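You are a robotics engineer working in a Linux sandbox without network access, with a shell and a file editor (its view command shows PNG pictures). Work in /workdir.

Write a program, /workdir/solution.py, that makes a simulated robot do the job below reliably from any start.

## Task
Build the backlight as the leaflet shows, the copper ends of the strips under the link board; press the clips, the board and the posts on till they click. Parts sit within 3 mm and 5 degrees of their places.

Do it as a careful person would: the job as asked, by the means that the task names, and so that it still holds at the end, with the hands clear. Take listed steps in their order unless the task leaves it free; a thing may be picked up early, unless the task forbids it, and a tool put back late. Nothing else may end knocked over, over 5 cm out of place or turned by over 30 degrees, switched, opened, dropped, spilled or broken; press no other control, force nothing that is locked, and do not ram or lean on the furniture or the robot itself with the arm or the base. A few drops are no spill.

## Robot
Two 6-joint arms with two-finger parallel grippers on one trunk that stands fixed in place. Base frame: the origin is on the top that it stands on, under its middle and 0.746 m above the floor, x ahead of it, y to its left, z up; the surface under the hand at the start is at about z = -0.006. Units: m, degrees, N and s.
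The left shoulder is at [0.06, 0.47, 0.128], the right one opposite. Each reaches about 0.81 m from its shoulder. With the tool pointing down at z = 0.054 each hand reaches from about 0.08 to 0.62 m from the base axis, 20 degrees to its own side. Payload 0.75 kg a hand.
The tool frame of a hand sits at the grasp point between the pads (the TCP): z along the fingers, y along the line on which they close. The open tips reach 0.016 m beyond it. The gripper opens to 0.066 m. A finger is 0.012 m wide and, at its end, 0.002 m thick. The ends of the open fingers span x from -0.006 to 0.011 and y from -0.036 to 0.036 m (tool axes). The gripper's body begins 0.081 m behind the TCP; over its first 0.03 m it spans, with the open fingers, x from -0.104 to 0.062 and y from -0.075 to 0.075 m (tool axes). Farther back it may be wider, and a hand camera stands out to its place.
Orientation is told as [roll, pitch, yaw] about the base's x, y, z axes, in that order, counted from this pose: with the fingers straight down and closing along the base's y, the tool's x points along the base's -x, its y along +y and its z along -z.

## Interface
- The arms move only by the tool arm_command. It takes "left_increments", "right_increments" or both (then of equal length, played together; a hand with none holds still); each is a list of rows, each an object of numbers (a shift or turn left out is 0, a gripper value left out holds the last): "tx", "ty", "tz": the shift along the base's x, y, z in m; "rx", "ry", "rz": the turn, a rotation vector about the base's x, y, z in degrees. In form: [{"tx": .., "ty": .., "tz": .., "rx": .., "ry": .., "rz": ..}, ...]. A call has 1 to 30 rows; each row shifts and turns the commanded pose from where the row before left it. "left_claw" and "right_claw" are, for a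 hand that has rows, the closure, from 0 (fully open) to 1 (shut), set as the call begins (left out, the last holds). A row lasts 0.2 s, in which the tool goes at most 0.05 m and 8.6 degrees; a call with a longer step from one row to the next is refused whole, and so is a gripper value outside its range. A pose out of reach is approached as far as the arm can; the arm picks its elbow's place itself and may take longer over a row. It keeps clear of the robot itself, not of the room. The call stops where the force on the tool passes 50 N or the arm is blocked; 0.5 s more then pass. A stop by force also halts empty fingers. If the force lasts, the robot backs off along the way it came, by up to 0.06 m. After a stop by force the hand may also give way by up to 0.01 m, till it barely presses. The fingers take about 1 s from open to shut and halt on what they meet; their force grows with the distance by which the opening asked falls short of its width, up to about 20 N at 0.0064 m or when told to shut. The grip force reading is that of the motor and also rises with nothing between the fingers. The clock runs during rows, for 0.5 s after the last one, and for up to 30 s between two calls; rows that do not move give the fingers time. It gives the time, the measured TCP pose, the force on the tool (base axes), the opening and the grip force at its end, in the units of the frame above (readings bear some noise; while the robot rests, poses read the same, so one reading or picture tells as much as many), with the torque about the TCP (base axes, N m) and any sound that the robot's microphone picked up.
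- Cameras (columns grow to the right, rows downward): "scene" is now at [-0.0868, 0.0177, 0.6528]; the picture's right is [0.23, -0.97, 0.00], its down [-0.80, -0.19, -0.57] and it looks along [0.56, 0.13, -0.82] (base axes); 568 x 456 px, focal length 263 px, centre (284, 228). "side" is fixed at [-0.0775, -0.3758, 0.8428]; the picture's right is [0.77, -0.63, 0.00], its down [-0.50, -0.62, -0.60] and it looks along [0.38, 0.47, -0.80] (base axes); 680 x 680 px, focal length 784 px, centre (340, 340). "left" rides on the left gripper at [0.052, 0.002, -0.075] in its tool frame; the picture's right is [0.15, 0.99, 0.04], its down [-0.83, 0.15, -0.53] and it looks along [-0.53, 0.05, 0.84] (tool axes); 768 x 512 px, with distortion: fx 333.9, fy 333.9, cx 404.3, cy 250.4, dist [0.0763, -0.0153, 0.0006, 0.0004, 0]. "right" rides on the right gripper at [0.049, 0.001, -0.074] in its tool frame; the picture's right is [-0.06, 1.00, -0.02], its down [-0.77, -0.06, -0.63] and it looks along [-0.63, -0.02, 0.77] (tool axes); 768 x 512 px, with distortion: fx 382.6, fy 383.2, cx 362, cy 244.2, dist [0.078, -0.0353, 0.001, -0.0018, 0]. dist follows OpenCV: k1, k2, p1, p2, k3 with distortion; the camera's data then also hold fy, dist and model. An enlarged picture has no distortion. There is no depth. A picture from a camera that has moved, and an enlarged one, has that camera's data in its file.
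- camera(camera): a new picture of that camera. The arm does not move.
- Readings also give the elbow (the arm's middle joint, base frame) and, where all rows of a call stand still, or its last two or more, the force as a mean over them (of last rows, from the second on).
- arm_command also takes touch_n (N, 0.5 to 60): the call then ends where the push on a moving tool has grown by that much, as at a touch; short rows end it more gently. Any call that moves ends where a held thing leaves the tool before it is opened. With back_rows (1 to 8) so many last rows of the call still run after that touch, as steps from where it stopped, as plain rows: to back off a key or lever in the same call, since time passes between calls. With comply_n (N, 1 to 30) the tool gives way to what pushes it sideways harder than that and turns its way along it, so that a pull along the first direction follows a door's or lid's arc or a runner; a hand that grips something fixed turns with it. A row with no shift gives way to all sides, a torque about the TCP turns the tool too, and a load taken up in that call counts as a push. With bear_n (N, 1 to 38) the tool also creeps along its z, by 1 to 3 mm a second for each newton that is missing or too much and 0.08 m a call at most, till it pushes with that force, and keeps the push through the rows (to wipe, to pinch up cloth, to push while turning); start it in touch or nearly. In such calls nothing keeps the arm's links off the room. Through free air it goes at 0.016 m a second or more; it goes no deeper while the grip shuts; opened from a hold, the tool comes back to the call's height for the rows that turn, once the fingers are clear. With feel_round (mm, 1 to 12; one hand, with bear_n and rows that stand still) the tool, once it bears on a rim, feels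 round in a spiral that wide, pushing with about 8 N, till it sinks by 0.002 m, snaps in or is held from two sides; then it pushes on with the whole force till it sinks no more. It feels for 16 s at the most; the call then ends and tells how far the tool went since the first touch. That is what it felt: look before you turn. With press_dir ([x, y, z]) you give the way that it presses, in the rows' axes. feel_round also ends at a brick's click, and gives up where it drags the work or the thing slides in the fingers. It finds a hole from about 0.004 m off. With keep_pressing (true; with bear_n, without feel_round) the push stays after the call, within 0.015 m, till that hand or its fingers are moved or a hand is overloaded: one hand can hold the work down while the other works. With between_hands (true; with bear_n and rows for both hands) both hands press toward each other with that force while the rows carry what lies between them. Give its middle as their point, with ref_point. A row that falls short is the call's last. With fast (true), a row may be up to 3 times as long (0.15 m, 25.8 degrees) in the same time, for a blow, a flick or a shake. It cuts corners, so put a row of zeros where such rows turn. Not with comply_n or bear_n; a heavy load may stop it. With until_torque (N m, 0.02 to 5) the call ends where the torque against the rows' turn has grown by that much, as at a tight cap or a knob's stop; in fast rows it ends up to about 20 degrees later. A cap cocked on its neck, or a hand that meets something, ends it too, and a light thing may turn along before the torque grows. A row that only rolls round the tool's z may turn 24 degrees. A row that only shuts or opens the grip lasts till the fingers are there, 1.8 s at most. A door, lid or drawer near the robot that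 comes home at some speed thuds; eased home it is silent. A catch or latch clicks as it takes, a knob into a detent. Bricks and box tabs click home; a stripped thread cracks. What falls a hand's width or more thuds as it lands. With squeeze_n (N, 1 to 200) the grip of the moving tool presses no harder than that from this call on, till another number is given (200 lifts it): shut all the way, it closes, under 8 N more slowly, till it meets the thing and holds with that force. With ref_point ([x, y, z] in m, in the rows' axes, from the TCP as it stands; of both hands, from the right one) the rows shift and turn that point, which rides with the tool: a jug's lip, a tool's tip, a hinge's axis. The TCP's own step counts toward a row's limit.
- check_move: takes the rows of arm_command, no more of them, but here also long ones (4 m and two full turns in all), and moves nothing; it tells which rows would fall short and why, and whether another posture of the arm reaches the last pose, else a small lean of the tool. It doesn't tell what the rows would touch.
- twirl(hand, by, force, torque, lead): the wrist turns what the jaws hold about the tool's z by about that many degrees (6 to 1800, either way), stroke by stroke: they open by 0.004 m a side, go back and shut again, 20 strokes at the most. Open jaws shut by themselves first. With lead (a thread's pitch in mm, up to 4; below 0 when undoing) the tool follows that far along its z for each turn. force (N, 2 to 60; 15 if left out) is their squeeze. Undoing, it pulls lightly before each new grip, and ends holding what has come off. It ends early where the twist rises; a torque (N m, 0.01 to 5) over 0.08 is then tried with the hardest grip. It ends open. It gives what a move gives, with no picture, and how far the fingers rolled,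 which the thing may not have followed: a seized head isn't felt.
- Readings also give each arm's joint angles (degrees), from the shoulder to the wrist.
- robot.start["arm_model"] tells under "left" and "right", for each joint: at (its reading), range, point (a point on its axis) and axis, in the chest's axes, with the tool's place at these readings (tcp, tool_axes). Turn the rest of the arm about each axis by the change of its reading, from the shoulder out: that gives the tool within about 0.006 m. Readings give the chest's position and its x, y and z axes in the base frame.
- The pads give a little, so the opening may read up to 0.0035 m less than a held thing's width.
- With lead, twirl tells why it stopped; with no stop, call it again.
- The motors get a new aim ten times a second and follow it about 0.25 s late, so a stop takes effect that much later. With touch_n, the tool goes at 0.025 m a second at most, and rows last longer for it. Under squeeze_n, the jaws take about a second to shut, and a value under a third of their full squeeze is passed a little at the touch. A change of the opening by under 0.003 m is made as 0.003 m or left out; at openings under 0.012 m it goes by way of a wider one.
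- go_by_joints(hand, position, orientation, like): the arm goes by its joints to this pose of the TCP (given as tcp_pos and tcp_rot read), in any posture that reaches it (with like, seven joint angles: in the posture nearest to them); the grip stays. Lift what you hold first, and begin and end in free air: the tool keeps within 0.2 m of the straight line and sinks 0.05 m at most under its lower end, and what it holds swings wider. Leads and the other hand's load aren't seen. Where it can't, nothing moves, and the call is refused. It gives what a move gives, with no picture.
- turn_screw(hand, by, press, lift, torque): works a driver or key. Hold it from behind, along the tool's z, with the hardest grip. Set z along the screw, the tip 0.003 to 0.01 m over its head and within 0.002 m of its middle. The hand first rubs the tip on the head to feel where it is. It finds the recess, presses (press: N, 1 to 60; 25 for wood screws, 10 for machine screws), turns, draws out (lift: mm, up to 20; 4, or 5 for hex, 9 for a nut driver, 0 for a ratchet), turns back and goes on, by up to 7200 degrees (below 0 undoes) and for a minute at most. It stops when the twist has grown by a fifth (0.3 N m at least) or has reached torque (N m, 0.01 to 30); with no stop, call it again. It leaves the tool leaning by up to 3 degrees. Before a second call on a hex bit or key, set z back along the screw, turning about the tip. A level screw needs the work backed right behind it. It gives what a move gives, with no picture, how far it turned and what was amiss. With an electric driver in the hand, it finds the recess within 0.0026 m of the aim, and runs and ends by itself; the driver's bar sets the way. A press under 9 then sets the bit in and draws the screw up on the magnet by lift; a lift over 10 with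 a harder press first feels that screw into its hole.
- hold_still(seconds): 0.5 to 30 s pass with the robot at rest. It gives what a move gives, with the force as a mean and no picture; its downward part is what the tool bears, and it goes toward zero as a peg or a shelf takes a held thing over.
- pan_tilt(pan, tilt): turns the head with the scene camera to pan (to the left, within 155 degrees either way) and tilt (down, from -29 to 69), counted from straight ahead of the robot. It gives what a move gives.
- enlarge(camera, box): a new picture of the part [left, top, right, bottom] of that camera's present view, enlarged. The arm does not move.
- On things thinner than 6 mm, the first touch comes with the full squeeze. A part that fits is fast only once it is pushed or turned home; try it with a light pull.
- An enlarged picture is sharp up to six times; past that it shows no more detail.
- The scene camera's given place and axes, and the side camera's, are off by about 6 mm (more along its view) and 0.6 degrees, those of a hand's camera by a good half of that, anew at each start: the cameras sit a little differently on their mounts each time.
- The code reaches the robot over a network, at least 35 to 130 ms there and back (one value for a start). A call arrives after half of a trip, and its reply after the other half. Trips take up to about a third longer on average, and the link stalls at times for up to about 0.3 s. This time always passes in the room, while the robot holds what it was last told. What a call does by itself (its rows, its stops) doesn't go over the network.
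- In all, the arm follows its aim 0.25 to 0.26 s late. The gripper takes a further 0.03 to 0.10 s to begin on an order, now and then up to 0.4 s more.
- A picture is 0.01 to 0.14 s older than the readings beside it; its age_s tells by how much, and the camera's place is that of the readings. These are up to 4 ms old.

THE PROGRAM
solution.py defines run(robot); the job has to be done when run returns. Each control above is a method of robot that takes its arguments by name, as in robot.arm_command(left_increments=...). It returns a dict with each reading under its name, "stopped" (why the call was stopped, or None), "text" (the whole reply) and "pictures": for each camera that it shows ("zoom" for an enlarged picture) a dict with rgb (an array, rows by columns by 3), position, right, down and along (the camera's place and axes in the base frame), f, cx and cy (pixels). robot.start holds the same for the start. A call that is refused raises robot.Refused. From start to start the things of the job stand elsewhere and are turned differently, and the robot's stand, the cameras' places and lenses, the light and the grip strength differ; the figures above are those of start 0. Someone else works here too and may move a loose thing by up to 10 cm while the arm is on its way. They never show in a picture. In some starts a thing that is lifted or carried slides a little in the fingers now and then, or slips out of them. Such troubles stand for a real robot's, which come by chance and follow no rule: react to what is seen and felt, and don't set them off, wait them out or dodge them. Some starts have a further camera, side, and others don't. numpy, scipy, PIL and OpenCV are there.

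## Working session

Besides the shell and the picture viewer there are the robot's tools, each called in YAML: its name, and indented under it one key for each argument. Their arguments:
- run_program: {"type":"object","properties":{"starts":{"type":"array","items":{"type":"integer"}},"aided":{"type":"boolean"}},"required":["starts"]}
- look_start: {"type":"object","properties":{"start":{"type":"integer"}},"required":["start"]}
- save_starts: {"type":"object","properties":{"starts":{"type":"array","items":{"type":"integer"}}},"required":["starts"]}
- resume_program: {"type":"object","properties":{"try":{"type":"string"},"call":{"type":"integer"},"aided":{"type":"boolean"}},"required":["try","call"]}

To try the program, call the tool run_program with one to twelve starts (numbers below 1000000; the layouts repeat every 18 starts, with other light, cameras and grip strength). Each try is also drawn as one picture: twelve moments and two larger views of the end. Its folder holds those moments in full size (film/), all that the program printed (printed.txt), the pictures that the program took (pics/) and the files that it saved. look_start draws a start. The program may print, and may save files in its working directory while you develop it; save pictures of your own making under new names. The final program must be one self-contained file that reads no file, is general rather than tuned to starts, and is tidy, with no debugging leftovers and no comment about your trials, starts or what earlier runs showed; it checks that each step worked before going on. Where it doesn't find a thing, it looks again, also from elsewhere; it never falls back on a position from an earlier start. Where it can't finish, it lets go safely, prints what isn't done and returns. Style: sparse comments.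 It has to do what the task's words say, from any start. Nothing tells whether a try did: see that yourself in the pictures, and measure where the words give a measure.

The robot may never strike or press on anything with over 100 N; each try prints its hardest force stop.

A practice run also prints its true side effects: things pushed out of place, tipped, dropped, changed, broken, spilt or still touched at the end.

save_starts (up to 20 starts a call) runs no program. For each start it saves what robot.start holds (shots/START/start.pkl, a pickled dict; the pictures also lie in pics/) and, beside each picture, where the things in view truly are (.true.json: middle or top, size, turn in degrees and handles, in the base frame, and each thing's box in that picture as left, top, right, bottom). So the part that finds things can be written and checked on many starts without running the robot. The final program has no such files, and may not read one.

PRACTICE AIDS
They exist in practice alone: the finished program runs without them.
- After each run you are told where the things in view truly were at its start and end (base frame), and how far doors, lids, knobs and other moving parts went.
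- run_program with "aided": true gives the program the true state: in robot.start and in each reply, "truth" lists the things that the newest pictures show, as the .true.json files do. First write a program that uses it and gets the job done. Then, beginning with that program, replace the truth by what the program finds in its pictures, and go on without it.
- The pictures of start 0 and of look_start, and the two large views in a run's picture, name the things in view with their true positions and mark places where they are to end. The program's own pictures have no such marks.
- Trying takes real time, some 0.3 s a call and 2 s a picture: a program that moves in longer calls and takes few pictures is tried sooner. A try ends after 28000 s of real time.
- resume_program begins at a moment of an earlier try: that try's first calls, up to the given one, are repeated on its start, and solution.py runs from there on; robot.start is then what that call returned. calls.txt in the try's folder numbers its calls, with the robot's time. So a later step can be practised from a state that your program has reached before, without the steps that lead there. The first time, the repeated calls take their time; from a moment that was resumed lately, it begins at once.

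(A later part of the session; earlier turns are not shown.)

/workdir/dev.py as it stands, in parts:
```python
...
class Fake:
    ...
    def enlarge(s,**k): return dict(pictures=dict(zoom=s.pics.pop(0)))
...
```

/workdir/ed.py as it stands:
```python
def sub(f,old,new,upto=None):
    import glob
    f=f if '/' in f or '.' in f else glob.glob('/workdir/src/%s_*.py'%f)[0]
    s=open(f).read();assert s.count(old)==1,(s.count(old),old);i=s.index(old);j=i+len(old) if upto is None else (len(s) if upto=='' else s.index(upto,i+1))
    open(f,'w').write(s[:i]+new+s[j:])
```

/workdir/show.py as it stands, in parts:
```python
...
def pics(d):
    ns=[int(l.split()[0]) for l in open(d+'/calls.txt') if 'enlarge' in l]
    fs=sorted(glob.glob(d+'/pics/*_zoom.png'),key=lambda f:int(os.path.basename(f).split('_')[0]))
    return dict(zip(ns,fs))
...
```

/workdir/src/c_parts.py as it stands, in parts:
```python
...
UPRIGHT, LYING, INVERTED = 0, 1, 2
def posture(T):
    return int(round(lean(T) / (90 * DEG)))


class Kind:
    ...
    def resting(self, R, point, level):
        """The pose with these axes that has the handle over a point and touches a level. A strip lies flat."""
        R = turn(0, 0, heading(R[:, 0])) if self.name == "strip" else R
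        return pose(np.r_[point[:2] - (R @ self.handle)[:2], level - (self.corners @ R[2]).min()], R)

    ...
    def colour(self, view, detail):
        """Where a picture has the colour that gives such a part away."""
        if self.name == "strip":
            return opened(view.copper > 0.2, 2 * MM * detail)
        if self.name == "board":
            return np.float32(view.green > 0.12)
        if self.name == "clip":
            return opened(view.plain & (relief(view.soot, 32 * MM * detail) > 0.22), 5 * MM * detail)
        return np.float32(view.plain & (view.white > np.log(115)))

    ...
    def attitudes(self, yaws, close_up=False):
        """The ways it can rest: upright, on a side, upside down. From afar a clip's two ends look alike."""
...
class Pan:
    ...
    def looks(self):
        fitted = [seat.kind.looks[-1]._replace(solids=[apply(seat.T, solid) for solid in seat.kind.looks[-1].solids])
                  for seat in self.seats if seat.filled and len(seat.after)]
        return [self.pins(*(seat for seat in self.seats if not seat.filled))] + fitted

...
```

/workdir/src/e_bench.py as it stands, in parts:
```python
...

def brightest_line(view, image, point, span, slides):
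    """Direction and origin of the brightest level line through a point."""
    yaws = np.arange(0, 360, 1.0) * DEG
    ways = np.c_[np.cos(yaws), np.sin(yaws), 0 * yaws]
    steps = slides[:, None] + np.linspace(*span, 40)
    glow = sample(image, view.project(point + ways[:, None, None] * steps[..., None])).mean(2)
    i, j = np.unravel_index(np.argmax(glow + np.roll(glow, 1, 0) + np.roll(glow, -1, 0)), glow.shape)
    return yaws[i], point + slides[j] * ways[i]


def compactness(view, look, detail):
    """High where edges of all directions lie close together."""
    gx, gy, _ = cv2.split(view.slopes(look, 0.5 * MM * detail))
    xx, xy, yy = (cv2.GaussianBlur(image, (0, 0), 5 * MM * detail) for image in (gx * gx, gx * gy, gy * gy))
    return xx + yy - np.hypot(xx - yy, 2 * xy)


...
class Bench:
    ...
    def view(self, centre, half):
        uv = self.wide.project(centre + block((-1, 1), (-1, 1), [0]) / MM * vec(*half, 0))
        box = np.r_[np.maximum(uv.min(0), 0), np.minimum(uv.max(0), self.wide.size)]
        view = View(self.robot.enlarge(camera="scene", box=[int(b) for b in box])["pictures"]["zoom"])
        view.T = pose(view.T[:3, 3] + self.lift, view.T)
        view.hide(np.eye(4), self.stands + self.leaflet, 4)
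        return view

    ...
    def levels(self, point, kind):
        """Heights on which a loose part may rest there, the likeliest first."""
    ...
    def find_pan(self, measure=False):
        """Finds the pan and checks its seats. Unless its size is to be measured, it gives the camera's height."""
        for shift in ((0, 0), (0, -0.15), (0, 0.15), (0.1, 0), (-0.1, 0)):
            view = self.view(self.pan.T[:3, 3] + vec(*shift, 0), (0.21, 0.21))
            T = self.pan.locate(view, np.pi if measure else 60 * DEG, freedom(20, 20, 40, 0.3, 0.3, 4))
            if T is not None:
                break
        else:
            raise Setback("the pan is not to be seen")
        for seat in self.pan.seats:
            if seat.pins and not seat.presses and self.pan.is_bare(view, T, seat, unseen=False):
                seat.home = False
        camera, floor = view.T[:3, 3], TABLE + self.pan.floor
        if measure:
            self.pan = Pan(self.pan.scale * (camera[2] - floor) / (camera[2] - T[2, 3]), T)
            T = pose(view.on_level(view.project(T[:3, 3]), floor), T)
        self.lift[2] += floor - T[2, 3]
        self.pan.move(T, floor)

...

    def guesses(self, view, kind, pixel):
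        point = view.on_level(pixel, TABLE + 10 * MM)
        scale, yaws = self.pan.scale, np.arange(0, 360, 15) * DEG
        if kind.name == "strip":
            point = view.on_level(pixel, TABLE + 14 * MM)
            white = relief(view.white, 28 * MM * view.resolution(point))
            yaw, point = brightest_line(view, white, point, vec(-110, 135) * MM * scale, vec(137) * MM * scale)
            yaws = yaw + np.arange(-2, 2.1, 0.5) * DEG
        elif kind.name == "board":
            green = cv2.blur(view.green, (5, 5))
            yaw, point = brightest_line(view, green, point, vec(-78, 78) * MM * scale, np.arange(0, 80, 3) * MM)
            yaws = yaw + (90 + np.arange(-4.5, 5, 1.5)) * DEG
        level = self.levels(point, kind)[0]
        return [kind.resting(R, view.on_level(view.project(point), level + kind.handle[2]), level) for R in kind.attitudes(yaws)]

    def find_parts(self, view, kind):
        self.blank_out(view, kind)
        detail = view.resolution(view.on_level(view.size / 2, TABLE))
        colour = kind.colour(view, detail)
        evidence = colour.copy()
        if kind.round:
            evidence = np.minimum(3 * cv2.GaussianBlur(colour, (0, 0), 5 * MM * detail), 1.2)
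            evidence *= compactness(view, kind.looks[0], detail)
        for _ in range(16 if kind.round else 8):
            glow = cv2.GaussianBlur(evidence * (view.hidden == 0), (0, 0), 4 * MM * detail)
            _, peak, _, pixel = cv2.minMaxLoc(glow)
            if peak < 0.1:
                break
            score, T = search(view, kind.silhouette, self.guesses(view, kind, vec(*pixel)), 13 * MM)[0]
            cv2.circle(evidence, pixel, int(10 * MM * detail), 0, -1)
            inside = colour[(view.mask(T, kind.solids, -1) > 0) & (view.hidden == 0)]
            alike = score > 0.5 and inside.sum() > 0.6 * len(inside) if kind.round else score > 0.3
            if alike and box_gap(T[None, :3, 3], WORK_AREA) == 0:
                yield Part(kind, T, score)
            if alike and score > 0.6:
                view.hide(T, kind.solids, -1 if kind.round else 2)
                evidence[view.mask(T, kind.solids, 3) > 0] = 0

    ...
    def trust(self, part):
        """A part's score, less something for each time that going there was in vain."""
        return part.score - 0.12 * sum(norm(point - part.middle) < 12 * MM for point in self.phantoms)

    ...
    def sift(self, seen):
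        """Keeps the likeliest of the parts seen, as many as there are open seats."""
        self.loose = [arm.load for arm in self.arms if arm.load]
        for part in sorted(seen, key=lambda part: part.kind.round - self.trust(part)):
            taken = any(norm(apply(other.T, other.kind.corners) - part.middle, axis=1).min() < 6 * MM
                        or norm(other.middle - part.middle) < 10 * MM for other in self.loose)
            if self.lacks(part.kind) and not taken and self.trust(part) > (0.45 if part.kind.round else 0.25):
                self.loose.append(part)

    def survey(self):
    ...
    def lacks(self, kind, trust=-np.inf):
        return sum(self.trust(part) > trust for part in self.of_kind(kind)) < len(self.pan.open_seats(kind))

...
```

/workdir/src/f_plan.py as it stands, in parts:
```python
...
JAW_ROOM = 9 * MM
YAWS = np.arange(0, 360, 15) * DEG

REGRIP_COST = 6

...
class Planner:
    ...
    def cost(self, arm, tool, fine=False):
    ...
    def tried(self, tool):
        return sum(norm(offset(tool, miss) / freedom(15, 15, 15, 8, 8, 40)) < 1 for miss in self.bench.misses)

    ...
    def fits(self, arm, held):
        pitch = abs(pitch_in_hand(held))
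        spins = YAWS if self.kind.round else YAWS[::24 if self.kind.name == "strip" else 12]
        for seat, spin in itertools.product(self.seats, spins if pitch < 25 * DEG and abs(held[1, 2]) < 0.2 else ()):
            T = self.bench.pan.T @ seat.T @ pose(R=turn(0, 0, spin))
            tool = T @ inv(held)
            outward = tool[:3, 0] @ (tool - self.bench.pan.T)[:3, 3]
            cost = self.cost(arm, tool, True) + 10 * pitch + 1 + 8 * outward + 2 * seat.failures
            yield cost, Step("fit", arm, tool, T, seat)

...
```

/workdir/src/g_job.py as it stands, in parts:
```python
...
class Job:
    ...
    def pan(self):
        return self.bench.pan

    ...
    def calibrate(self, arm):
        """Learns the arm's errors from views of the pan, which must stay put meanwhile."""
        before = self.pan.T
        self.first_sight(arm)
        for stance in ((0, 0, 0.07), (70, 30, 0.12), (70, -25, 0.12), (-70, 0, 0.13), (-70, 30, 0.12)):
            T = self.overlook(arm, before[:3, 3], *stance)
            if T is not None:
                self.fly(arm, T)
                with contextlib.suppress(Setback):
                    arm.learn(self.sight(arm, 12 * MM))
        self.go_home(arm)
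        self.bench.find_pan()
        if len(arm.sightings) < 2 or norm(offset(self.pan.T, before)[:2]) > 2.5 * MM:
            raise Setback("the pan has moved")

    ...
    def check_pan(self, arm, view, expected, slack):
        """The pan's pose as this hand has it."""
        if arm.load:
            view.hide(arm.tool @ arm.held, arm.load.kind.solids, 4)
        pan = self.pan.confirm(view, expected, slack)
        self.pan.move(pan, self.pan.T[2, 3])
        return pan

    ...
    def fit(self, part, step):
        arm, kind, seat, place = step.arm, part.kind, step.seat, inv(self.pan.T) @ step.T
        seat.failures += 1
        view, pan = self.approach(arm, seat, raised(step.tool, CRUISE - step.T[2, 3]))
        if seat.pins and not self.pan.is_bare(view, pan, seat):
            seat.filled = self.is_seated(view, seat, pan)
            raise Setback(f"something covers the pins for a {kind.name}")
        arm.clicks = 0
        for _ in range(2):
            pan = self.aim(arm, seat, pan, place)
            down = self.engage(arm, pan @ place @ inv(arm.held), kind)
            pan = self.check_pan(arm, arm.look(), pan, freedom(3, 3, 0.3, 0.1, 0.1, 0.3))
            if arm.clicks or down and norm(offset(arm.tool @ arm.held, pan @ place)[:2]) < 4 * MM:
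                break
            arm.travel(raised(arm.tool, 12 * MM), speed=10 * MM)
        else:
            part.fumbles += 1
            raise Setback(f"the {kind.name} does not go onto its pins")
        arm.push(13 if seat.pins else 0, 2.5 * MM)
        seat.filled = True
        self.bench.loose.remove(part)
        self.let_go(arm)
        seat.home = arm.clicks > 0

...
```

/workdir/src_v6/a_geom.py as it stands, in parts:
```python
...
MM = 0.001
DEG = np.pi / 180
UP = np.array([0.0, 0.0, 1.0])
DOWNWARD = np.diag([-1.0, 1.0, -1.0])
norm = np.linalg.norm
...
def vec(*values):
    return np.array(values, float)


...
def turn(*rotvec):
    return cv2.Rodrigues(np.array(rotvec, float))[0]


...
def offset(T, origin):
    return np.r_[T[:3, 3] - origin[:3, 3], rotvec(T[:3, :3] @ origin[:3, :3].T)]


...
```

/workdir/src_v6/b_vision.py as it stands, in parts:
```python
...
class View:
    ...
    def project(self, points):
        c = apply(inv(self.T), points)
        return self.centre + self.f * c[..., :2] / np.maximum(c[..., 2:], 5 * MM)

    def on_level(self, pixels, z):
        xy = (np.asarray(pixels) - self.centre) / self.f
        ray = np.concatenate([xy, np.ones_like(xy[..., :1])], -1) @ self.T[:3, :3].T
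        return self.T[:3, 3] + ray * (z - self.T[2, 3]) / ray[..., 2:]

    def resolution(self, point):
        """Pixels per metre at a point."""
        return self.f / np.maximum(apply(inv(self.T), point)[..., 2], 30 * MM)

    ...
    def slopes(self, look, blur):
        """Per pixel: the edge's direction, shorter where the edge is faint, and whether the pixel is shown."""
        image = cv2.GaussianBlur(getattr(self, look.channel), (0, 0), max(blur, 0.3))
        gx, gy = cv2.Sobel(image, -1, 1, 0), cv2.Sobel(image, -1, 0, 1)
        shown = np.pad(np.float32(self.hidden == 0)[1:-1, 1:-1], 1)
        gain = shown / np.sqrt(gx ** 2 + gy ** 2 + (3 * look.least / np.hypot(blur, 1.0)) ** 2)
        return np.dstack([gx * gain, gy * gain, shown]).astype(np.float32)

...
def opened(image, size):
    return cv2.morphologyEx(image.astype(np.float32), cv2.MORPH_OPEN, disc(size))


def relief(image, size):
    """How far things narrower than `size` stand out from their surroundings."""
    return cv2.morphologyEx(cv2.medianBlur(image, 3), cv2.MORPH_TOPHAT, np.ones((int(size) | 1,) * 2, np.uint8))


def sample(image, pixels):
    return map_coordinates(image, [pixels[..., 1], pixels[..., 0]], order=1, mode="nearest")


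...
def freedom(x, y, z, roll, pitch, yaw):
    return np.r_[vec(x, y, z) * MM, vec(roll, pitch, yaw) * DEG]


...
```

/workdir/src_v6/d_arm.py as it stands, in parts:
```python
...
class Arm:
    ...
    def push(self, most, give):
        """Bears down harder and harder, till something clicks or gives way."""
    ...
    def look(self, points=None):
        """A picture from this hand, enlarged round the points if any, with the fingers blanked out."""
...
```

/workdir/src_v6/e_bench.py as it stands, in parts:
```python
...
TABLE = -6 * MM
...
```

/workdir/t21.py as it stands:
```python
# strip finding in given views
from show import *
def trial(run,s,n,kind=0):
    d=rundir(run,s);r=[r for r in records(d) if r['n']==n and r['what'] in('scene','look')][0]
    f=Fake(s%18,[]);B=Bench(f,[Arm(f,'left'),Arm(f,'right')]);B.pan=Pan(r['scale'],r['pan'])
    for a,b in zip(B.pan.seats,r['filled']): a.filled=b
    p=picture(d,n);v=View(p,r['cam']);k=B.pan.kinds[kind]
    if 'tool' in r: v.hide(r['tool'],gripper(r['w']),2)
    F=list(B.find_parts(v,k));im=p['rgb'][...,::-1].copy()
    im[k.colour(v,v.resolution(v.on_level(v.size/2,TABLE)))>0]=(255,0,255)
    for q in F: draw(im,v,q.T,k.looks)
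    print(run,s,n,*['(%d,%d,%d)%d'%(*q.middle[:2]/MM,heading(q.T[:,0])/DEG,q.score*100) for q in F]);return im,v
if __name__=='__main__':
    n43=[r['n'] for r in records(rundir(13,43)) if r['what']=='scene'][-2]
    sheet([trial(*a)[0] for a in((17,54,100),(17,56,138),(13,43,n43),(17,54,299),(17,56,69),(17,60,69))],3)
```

View /workdir/v/a.png

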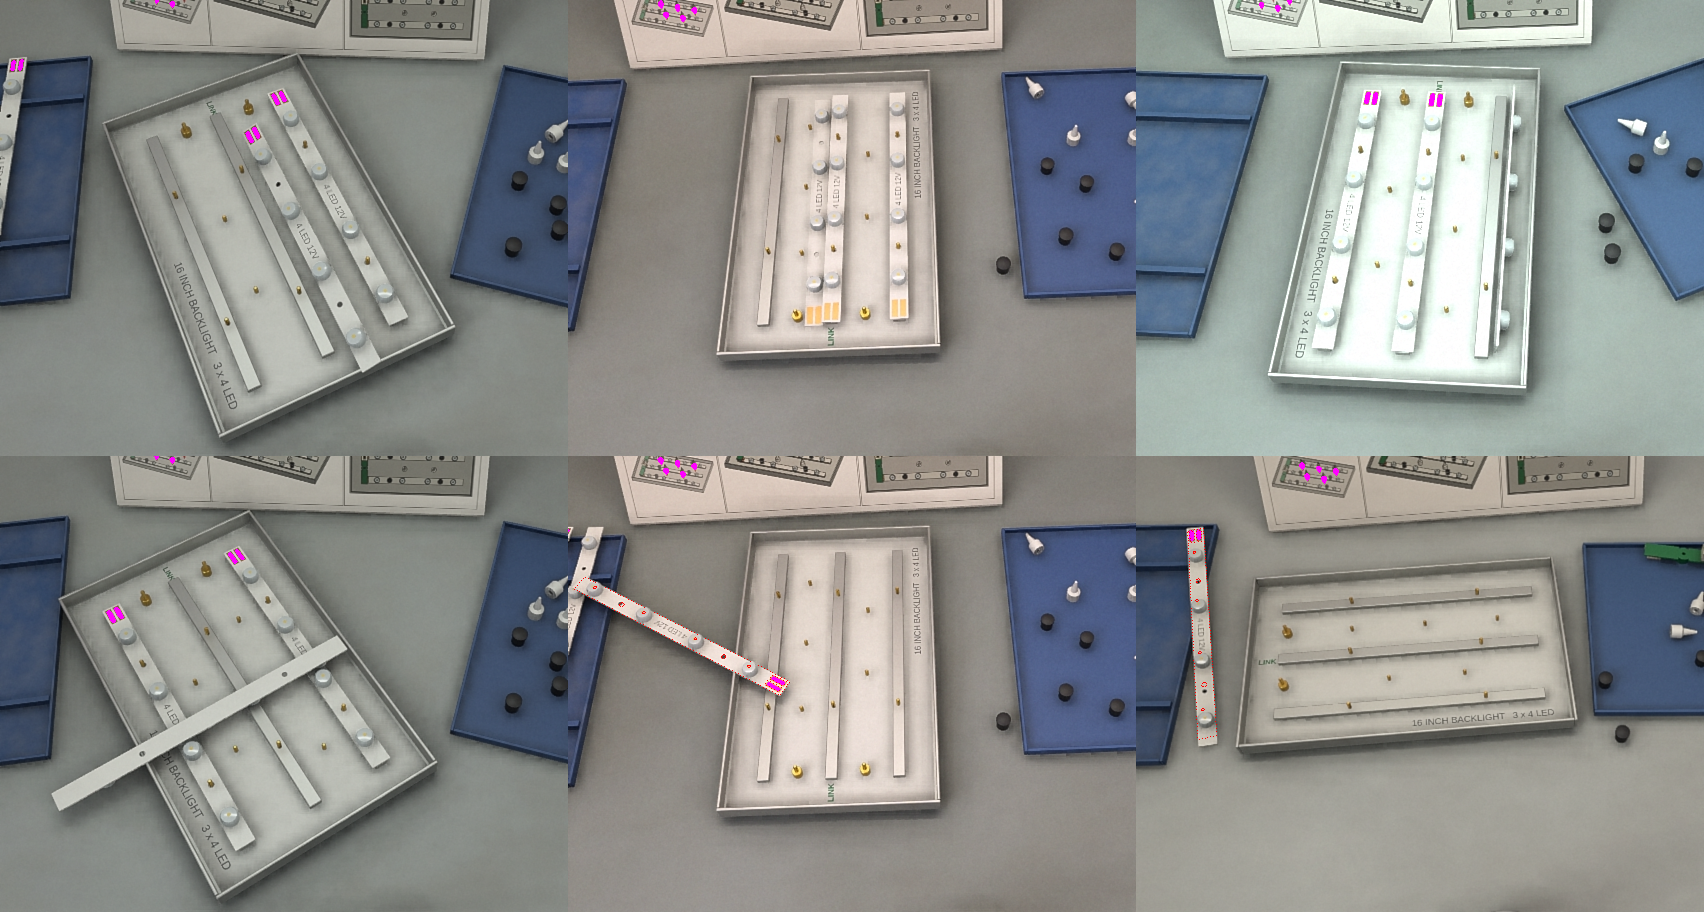

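```bash
cd /workdir && cat > /tmp/p.py <<'EOF'
from ed import sub
sub('c','''            return opened(view.copper > 0.2, 2 * MM * detail)
''','''            return opened(relief(view.copper + 0.7 * view.yellow, 30 * MM * detail) > 0.2, 2 * MM * detail)
''')
sub('e','''def brightest_line(''','''def brightest_line(view, image, point, span, slides, sides=(0,)):
    """Direction and origin of the level line through a point along which, or beside which, an image is brightest."""
    yaws = np.arange(0, 360, 1.0) * DEG
    ways = np.c_[np.cos(yaws), np.sin(yaws), 0 * yaws]
    lines = point + ways[:, None, None] * (slides[:, None] + np.linspace(*span, 40))[..., None]
    glow = np.min([sample(image, view.project(lines + side * np.cross(UP, ways)[:, None, None])).mean(2) for side in sides], 0)
    i, j = np.unravel_index(np.argmax(glow + np.roll(glow, 1, 0) + np.roll(glow, -1, 0)), glow.shape)
    return yaws[i], point + slides[j] * ways[i]


''',upto='def compactness')
sub('e','''    def guesses(self''','''    def guesses(self, view, kind, pixel):
        """Poses of a part that has its telling colour at this pixel."""
        level = self.levels(view.on_level(pixel, TABLE + 10 * MM), kind)[0]
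        point = view.on_level(pixel, level + (2 if kind.name == "strip" else 8) * MM)
        size, detail = self.pan.scale * MM, view.resolution(point)
        if kind.round:
            return [kind.resting(R, point, level) for R in kind.attitudes(YAWS)]
        if kind.name == "strip":
            edges = cv2.GaussianBlur(norm(view.slopes(kind.looks[0], 0.5 * MM * detail)[..., :2], axis=2), (0, 0), MM * detail)
            along = point, vec(-110, 135) * size, vec(127) * size
            lines = [brightest_line(view, relief(view.white, 28 * MM * detail), *along),
                     brightest_line(view, edges, *along, vec(-9, 9) * size)]
        else:
            yaw, point = brightest_line(view, cv2.blur(view.green, (5, 5)), point, vec(-78, 78) * size, np.arange(0, 80, 3) * MM)
            lines = [(yaw + 90 * DEG, point)]
        return [kind.resting(R, point + turn(0, 0, yaw) @ kind.handle, level) for yaw, point in lines
                for R in kind.attitudes(yaw + np.arange(-4, 5) * (0.5 if kind.name == "strip" else 1.2) * DEG)]

''',upto='    def find_parts(')
sub('e','''        for _ in range(16 if kind.round else 8):''','''        for _ in range(16 if kind.round else 10):''')
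sub('f','''YAWS = np.arange(0, 360, 15) * DEG

''','')
sub('a','''DOWNWARD = ''','''YAWS = np.arange(0, 360, 15) * DEG
DOWNWARD = ''')
EOF
python3 -c "exec(open('/tmp/p.py').read())"; python3 t21.py; (python3 t17.py 14 | grep "want 15" | cut -c1-170 > /tmp/o1 &  python3 t17.py 17 | grep "want 15"| cut -c1-170; wait; cat /tmp/o1)
```

```text
17 54 100 (260,58,-153)63 (341,375,-173)66 (196,132,-154)35
17 56 138
13 43 459
17 54 299
17 56 69 (342,270,60)73
17 60 69 (342,309,-165)66
54 49 want 15 got 15 b81 c84 c84 c84 c84 c83 c83 p82 p82 p81 p81 p80 s86 s84 s82 | rest p61! p53! s35! s33! s37! s32! p55! p51!
55 49 want 15 got 15 b76 c84 c84 c84 c83 c83 c79 p81 p77 p77 p75 p68 s89 s88 s86 | rest p53! p52! p50! s37! s36! p52 p53 p52! p62! p65! p53! p50!
56 49 want 15 got 15 b68 c83 c83 c83 c82 c82 c81 p80 p79 p76 p75 p74 s83 s81 s80 | rest p57! p61! p56! p50 p59 p62! p56! p52!
57 14 want 15 got 15 b83 c84 c83 c83 c83 c83 c82 p85 p84 p80 p75 p72 s87 s84 s82 | rest p52! p53! p50! s35! p53 p51 p51! p59! p53! p50 p53!
58 49 want 15 got 15 b84 c84 c83 c83 c83 c82 c79 p83 p83 p82 p79 p76 s84 s83 s83 | rest s33 p55! p61! p50 p52 p64! p53! p59! p53 p53! p51! p61! p58! p51!
60 49 want 15 got 15 b73 c83 c82 c82 c82 c79 c76 p84 p81 p79 p76 p60 s79 s79 s77 | rest
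62 49 want 15 got 15 b78 c84 c83 c83 c83 c83 c81 p81 p78 p76 p76 p72 s85 s84 s83 | rest p55! p64! p55 p56! p67! p55!
63 49 want 15 got 15 b86 c84 c84 c84 c84 c83 c83 p84 p82 p78 p74 p72 s83 s83 s80 | rest p51! s30! p53! p53! p51! p55! p50!
36 49 want 15 got 15 b81 c85 c84 c84 c84 c84 c82 p84 p82 p81 p80 p77 s84 s83 s82 | rest p57! p52! p55! s36! s34! s38! s31! s31! p56! s32! p52!
38 49 want 15 got 15 b71 c82 c82 c82 c82 c82 c81 p82 p81 p81 p80 p77 s84 s84 s82 | rest s38! s36! s35! p64! p60! p55! p57! p51 p51! s30! p60! p62! p56!
40 49 want 15 got 15 b85 c84 c84 c84 c83 c83 c82 p83 p83 p82 p78 p63 s87 s84 s82 | rest s36 s38! s33! s38! p59! p53! s31! p50! p60! p50! p53! p55!Traceback (most recent call last):
  File "/workdir/t17.py", line 15, in <module>
    B.find_parts=spy;B.survey()
                     ~~~~~~~~^^
  File "/workdir/src/e_bench.py", line 237, in survey
    seen += self.scan(centre, (0.11, 0.11), kinds)
            ~~~~~~~~~^^^^^^^^^^^^^^^^^^^^^^^^^^^^^
  File "/workdir/src/e_bench.py", line 210, in scan
    view = self.view(centre, half)
  File "/workdir/src/e_bench.py", line 80, in view
    view = View(self.robot.enlarge(camera="scene", box=[int(b) for b in box])["pictures"]["zoom"])
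                ~~~~~~~~~~~~~~~~~~^^^^^^^^^^^^^^^^^^^^^^^^^^^^^^^^^^^^^^^^^^^
  File "/workdir/dev.py", line 18, in enlarge
    def enlarge(s,**k): return dict(pictures=dict(zoom=s.pics.pop(0)))
                                                       ~~~~~~~~~~^^^
IndexError: pop from empty list
Traceback (most recent call last):
  File "/workdir/t17.py", line 15, in <module>
    B.find_parts=spy;B.survey()
                     ~~~~~~~~^^
  File "/workdir/src/e_bench.py", line 237, in survey
    seen += self.scan(centre, (0.11, 0.11), kinds)
            ~~~~~~~~~^^^^^^^^^^^^^^^^^^^^^^^^^^^^^
  File "/workdir/src/e_bench.py", line 210, in scan
    view = self.view(centre, half)
  File "/workdir/src/e_bench.py", line 80, in view
    view = View(self.robot.enlarge(camera="scene", box=[int(b) for b in box])["pictures"]["zoom"])
                ~~~~~~~~~~~~~~~~~~^^^^^^^^^^^^^^^^^^^^^^^^^^^^^^^^^^^^^^^^^^^
  File "/workdir/dev.py", line 18, in enlarge
    def enlarge(s,**k): return dict(pictures=dict(zoom=s.pics.pop(0)))
                                                       ~~~~~~~~~~^^^
IndexError: pop from empty list
```

```bash
cd /workdir && cat > /tmp/p.py <<'EOF'
from ed import sub
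sub('e','if kind.round else score > 0.3','if kind.round else score > 0.42')
sub('e','''                seat.home = False
''','''                seat.filled = seat.home = False
''')
sub('e','''        """Keeps the likeliest of the parts seen, as many as there are open seats."""
''','''        """Keeps the likeliest of the parts seen, as many as there are open seats. One that is on a seat fills it."""
''')
sub('e','''            if self.lacks(part.kind) and not taken and self.trust(part) > (0.45 if part.kind.round else 0.25):
                self.loose.append(part)
''','''            if taken or not self.lacks(part.kind) or self.trust(part) < (0.45 if part.kind.round else 0.3):
                continue
            gaps = {seat: norm(offset(part.T, self.pan.T @ seat.T)[:2]) for seat in self.pan.seats if seat.kind is part.kind}
            if part.kind.round and posture(part.T) == UPRIGHT and min(gaps.values()) < 3 * MM:
                min(gaps, key=gaps.get).filled = True
            else:
                self.loose.append(part)
''')
sub('g','''        seat.failures += 1
''','''        seat.failures += 1
        self.bench.misses.append(step.tool)
''')
sub('g','''            pan = self.check_pan(arm, arm.look(), pan, freedom(3, 3, 0.3, 0.1, 0.1, 0.3))
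            if arm.clicks or down and norm(offset(arm.tool @ arm.held, pan @ place)[:2]) < 4 * MM:
''','''            if arm.clicks:
                break
            pan = self.check_pan(arm, arm.look(), pan, freedom(3, 3, 0.3, 0.1, 0.1, 0.3))
            if down and norm(offset(arm.tool @ arm.held, pan @ place)[:2]) < 4 * MM:
''')
sub('g','''        arm.push(13 if seat.pins else 0, 2.5 * MM)
        seat.filled = True
''','''        with contextlib.suppress(Setback):
            arm.push(13 if seat.pins else 0, 2.5 * MM)
        seat.filled = True
        self.bench.misses.pop()
''')
sub('f','''            cost = self.cost(arm, tool, True) + 10 * pitch + 1 + 8 * outward + 2 * seat.failures
''','''            cost = self.cost(arm, tool, True) + 10 * pitch + 1 + 8 * outward + seat.failures + 2 * self.tried(tool)
''')
sub('dev.py',"def enlarge(s,**k): return dict(pictures=dict(zoom=s.pics.pop(0)))","""def enlarge(s,**k):
        s.last=s.pics.pop(0) if s.pics else dict(s.last,rgb=0*s.last['rgb'])
        return dict(pictures=dict(zoom=s.last))""")
EOF
python3 -c "exec(open('/tmp/p.py').read())"; sed -n '/def secure/,/def choose/p' src/g_job.py | head -16
```

```text
    def secure(self, seat):
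        """Makes sure that a part sits on its pins, and presses it home if it has yet to click."""
        part = Part(seat.kind, self.pan.T @ seat.T, 0.55)
        cost, step = min(Planner(self.bench, part).presses(), key=lambda option: option[0])
        if cost == np.inf:
            raise Setback(f"no hand can press the {seat.kind.name}")
        arm, place = step.arm, inv(self.pan.T) @ step.tool
        arm.grip(seat.kind.width + 30 * MM)
        view, pan = self.approach(arm, seat, raised(step.tool, CRUISE + 18 * MM - step.tool[2, 3]))
        if not self.is_seated(view, seat, pan):
            seat.filled = False
            self.bench.loose.append(part)
        elif not seat.pins or self.press(arm, pan @ place):
            seat.home = True
        else:
            self.bench.misses.append(step.tool)
```

```bash
cd /workdir && wc -l src/*.py && ls
```

```text
  119 src/a_geom.py
  240 src/b_vision.py
  225 src/c_parts.py
  205 src/d_arm.py
  249 src/e_bench.py
  177 src/f_plan.py
  463 src/g_job.py
 1678 total
ba.py
ba2.py
build.py
dev.py
dump.py
dump2.py
ed.py
errmodel.py
ev.py
exp
fingermodel.py
fits.py
g.sh
hold.py
insp.py
jl.py
lay.py
mont.py
ms.py
panmodel.py
partmodel.py
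pics
runs
sb.py
shots
show.py
smoke.py
solution.py
src
src_v1
src_v2
src_v3
src_v4
src_v5
src_v6
st.py
start0
steps.py
sysid.py
sysid2.py
sysid3.py
sysid4.py
sysid5.py
sysid6.py
t1.py
t10.py
t11.py
t12.py
t13.py
t14.py
t15.py
t16.py
t17.py
t18.py
t19.py
t2.py
t20.py
t21.py
t3.py
t4.py
t5.py
t6.py
t7.py
t8.py
t9.py
v
```

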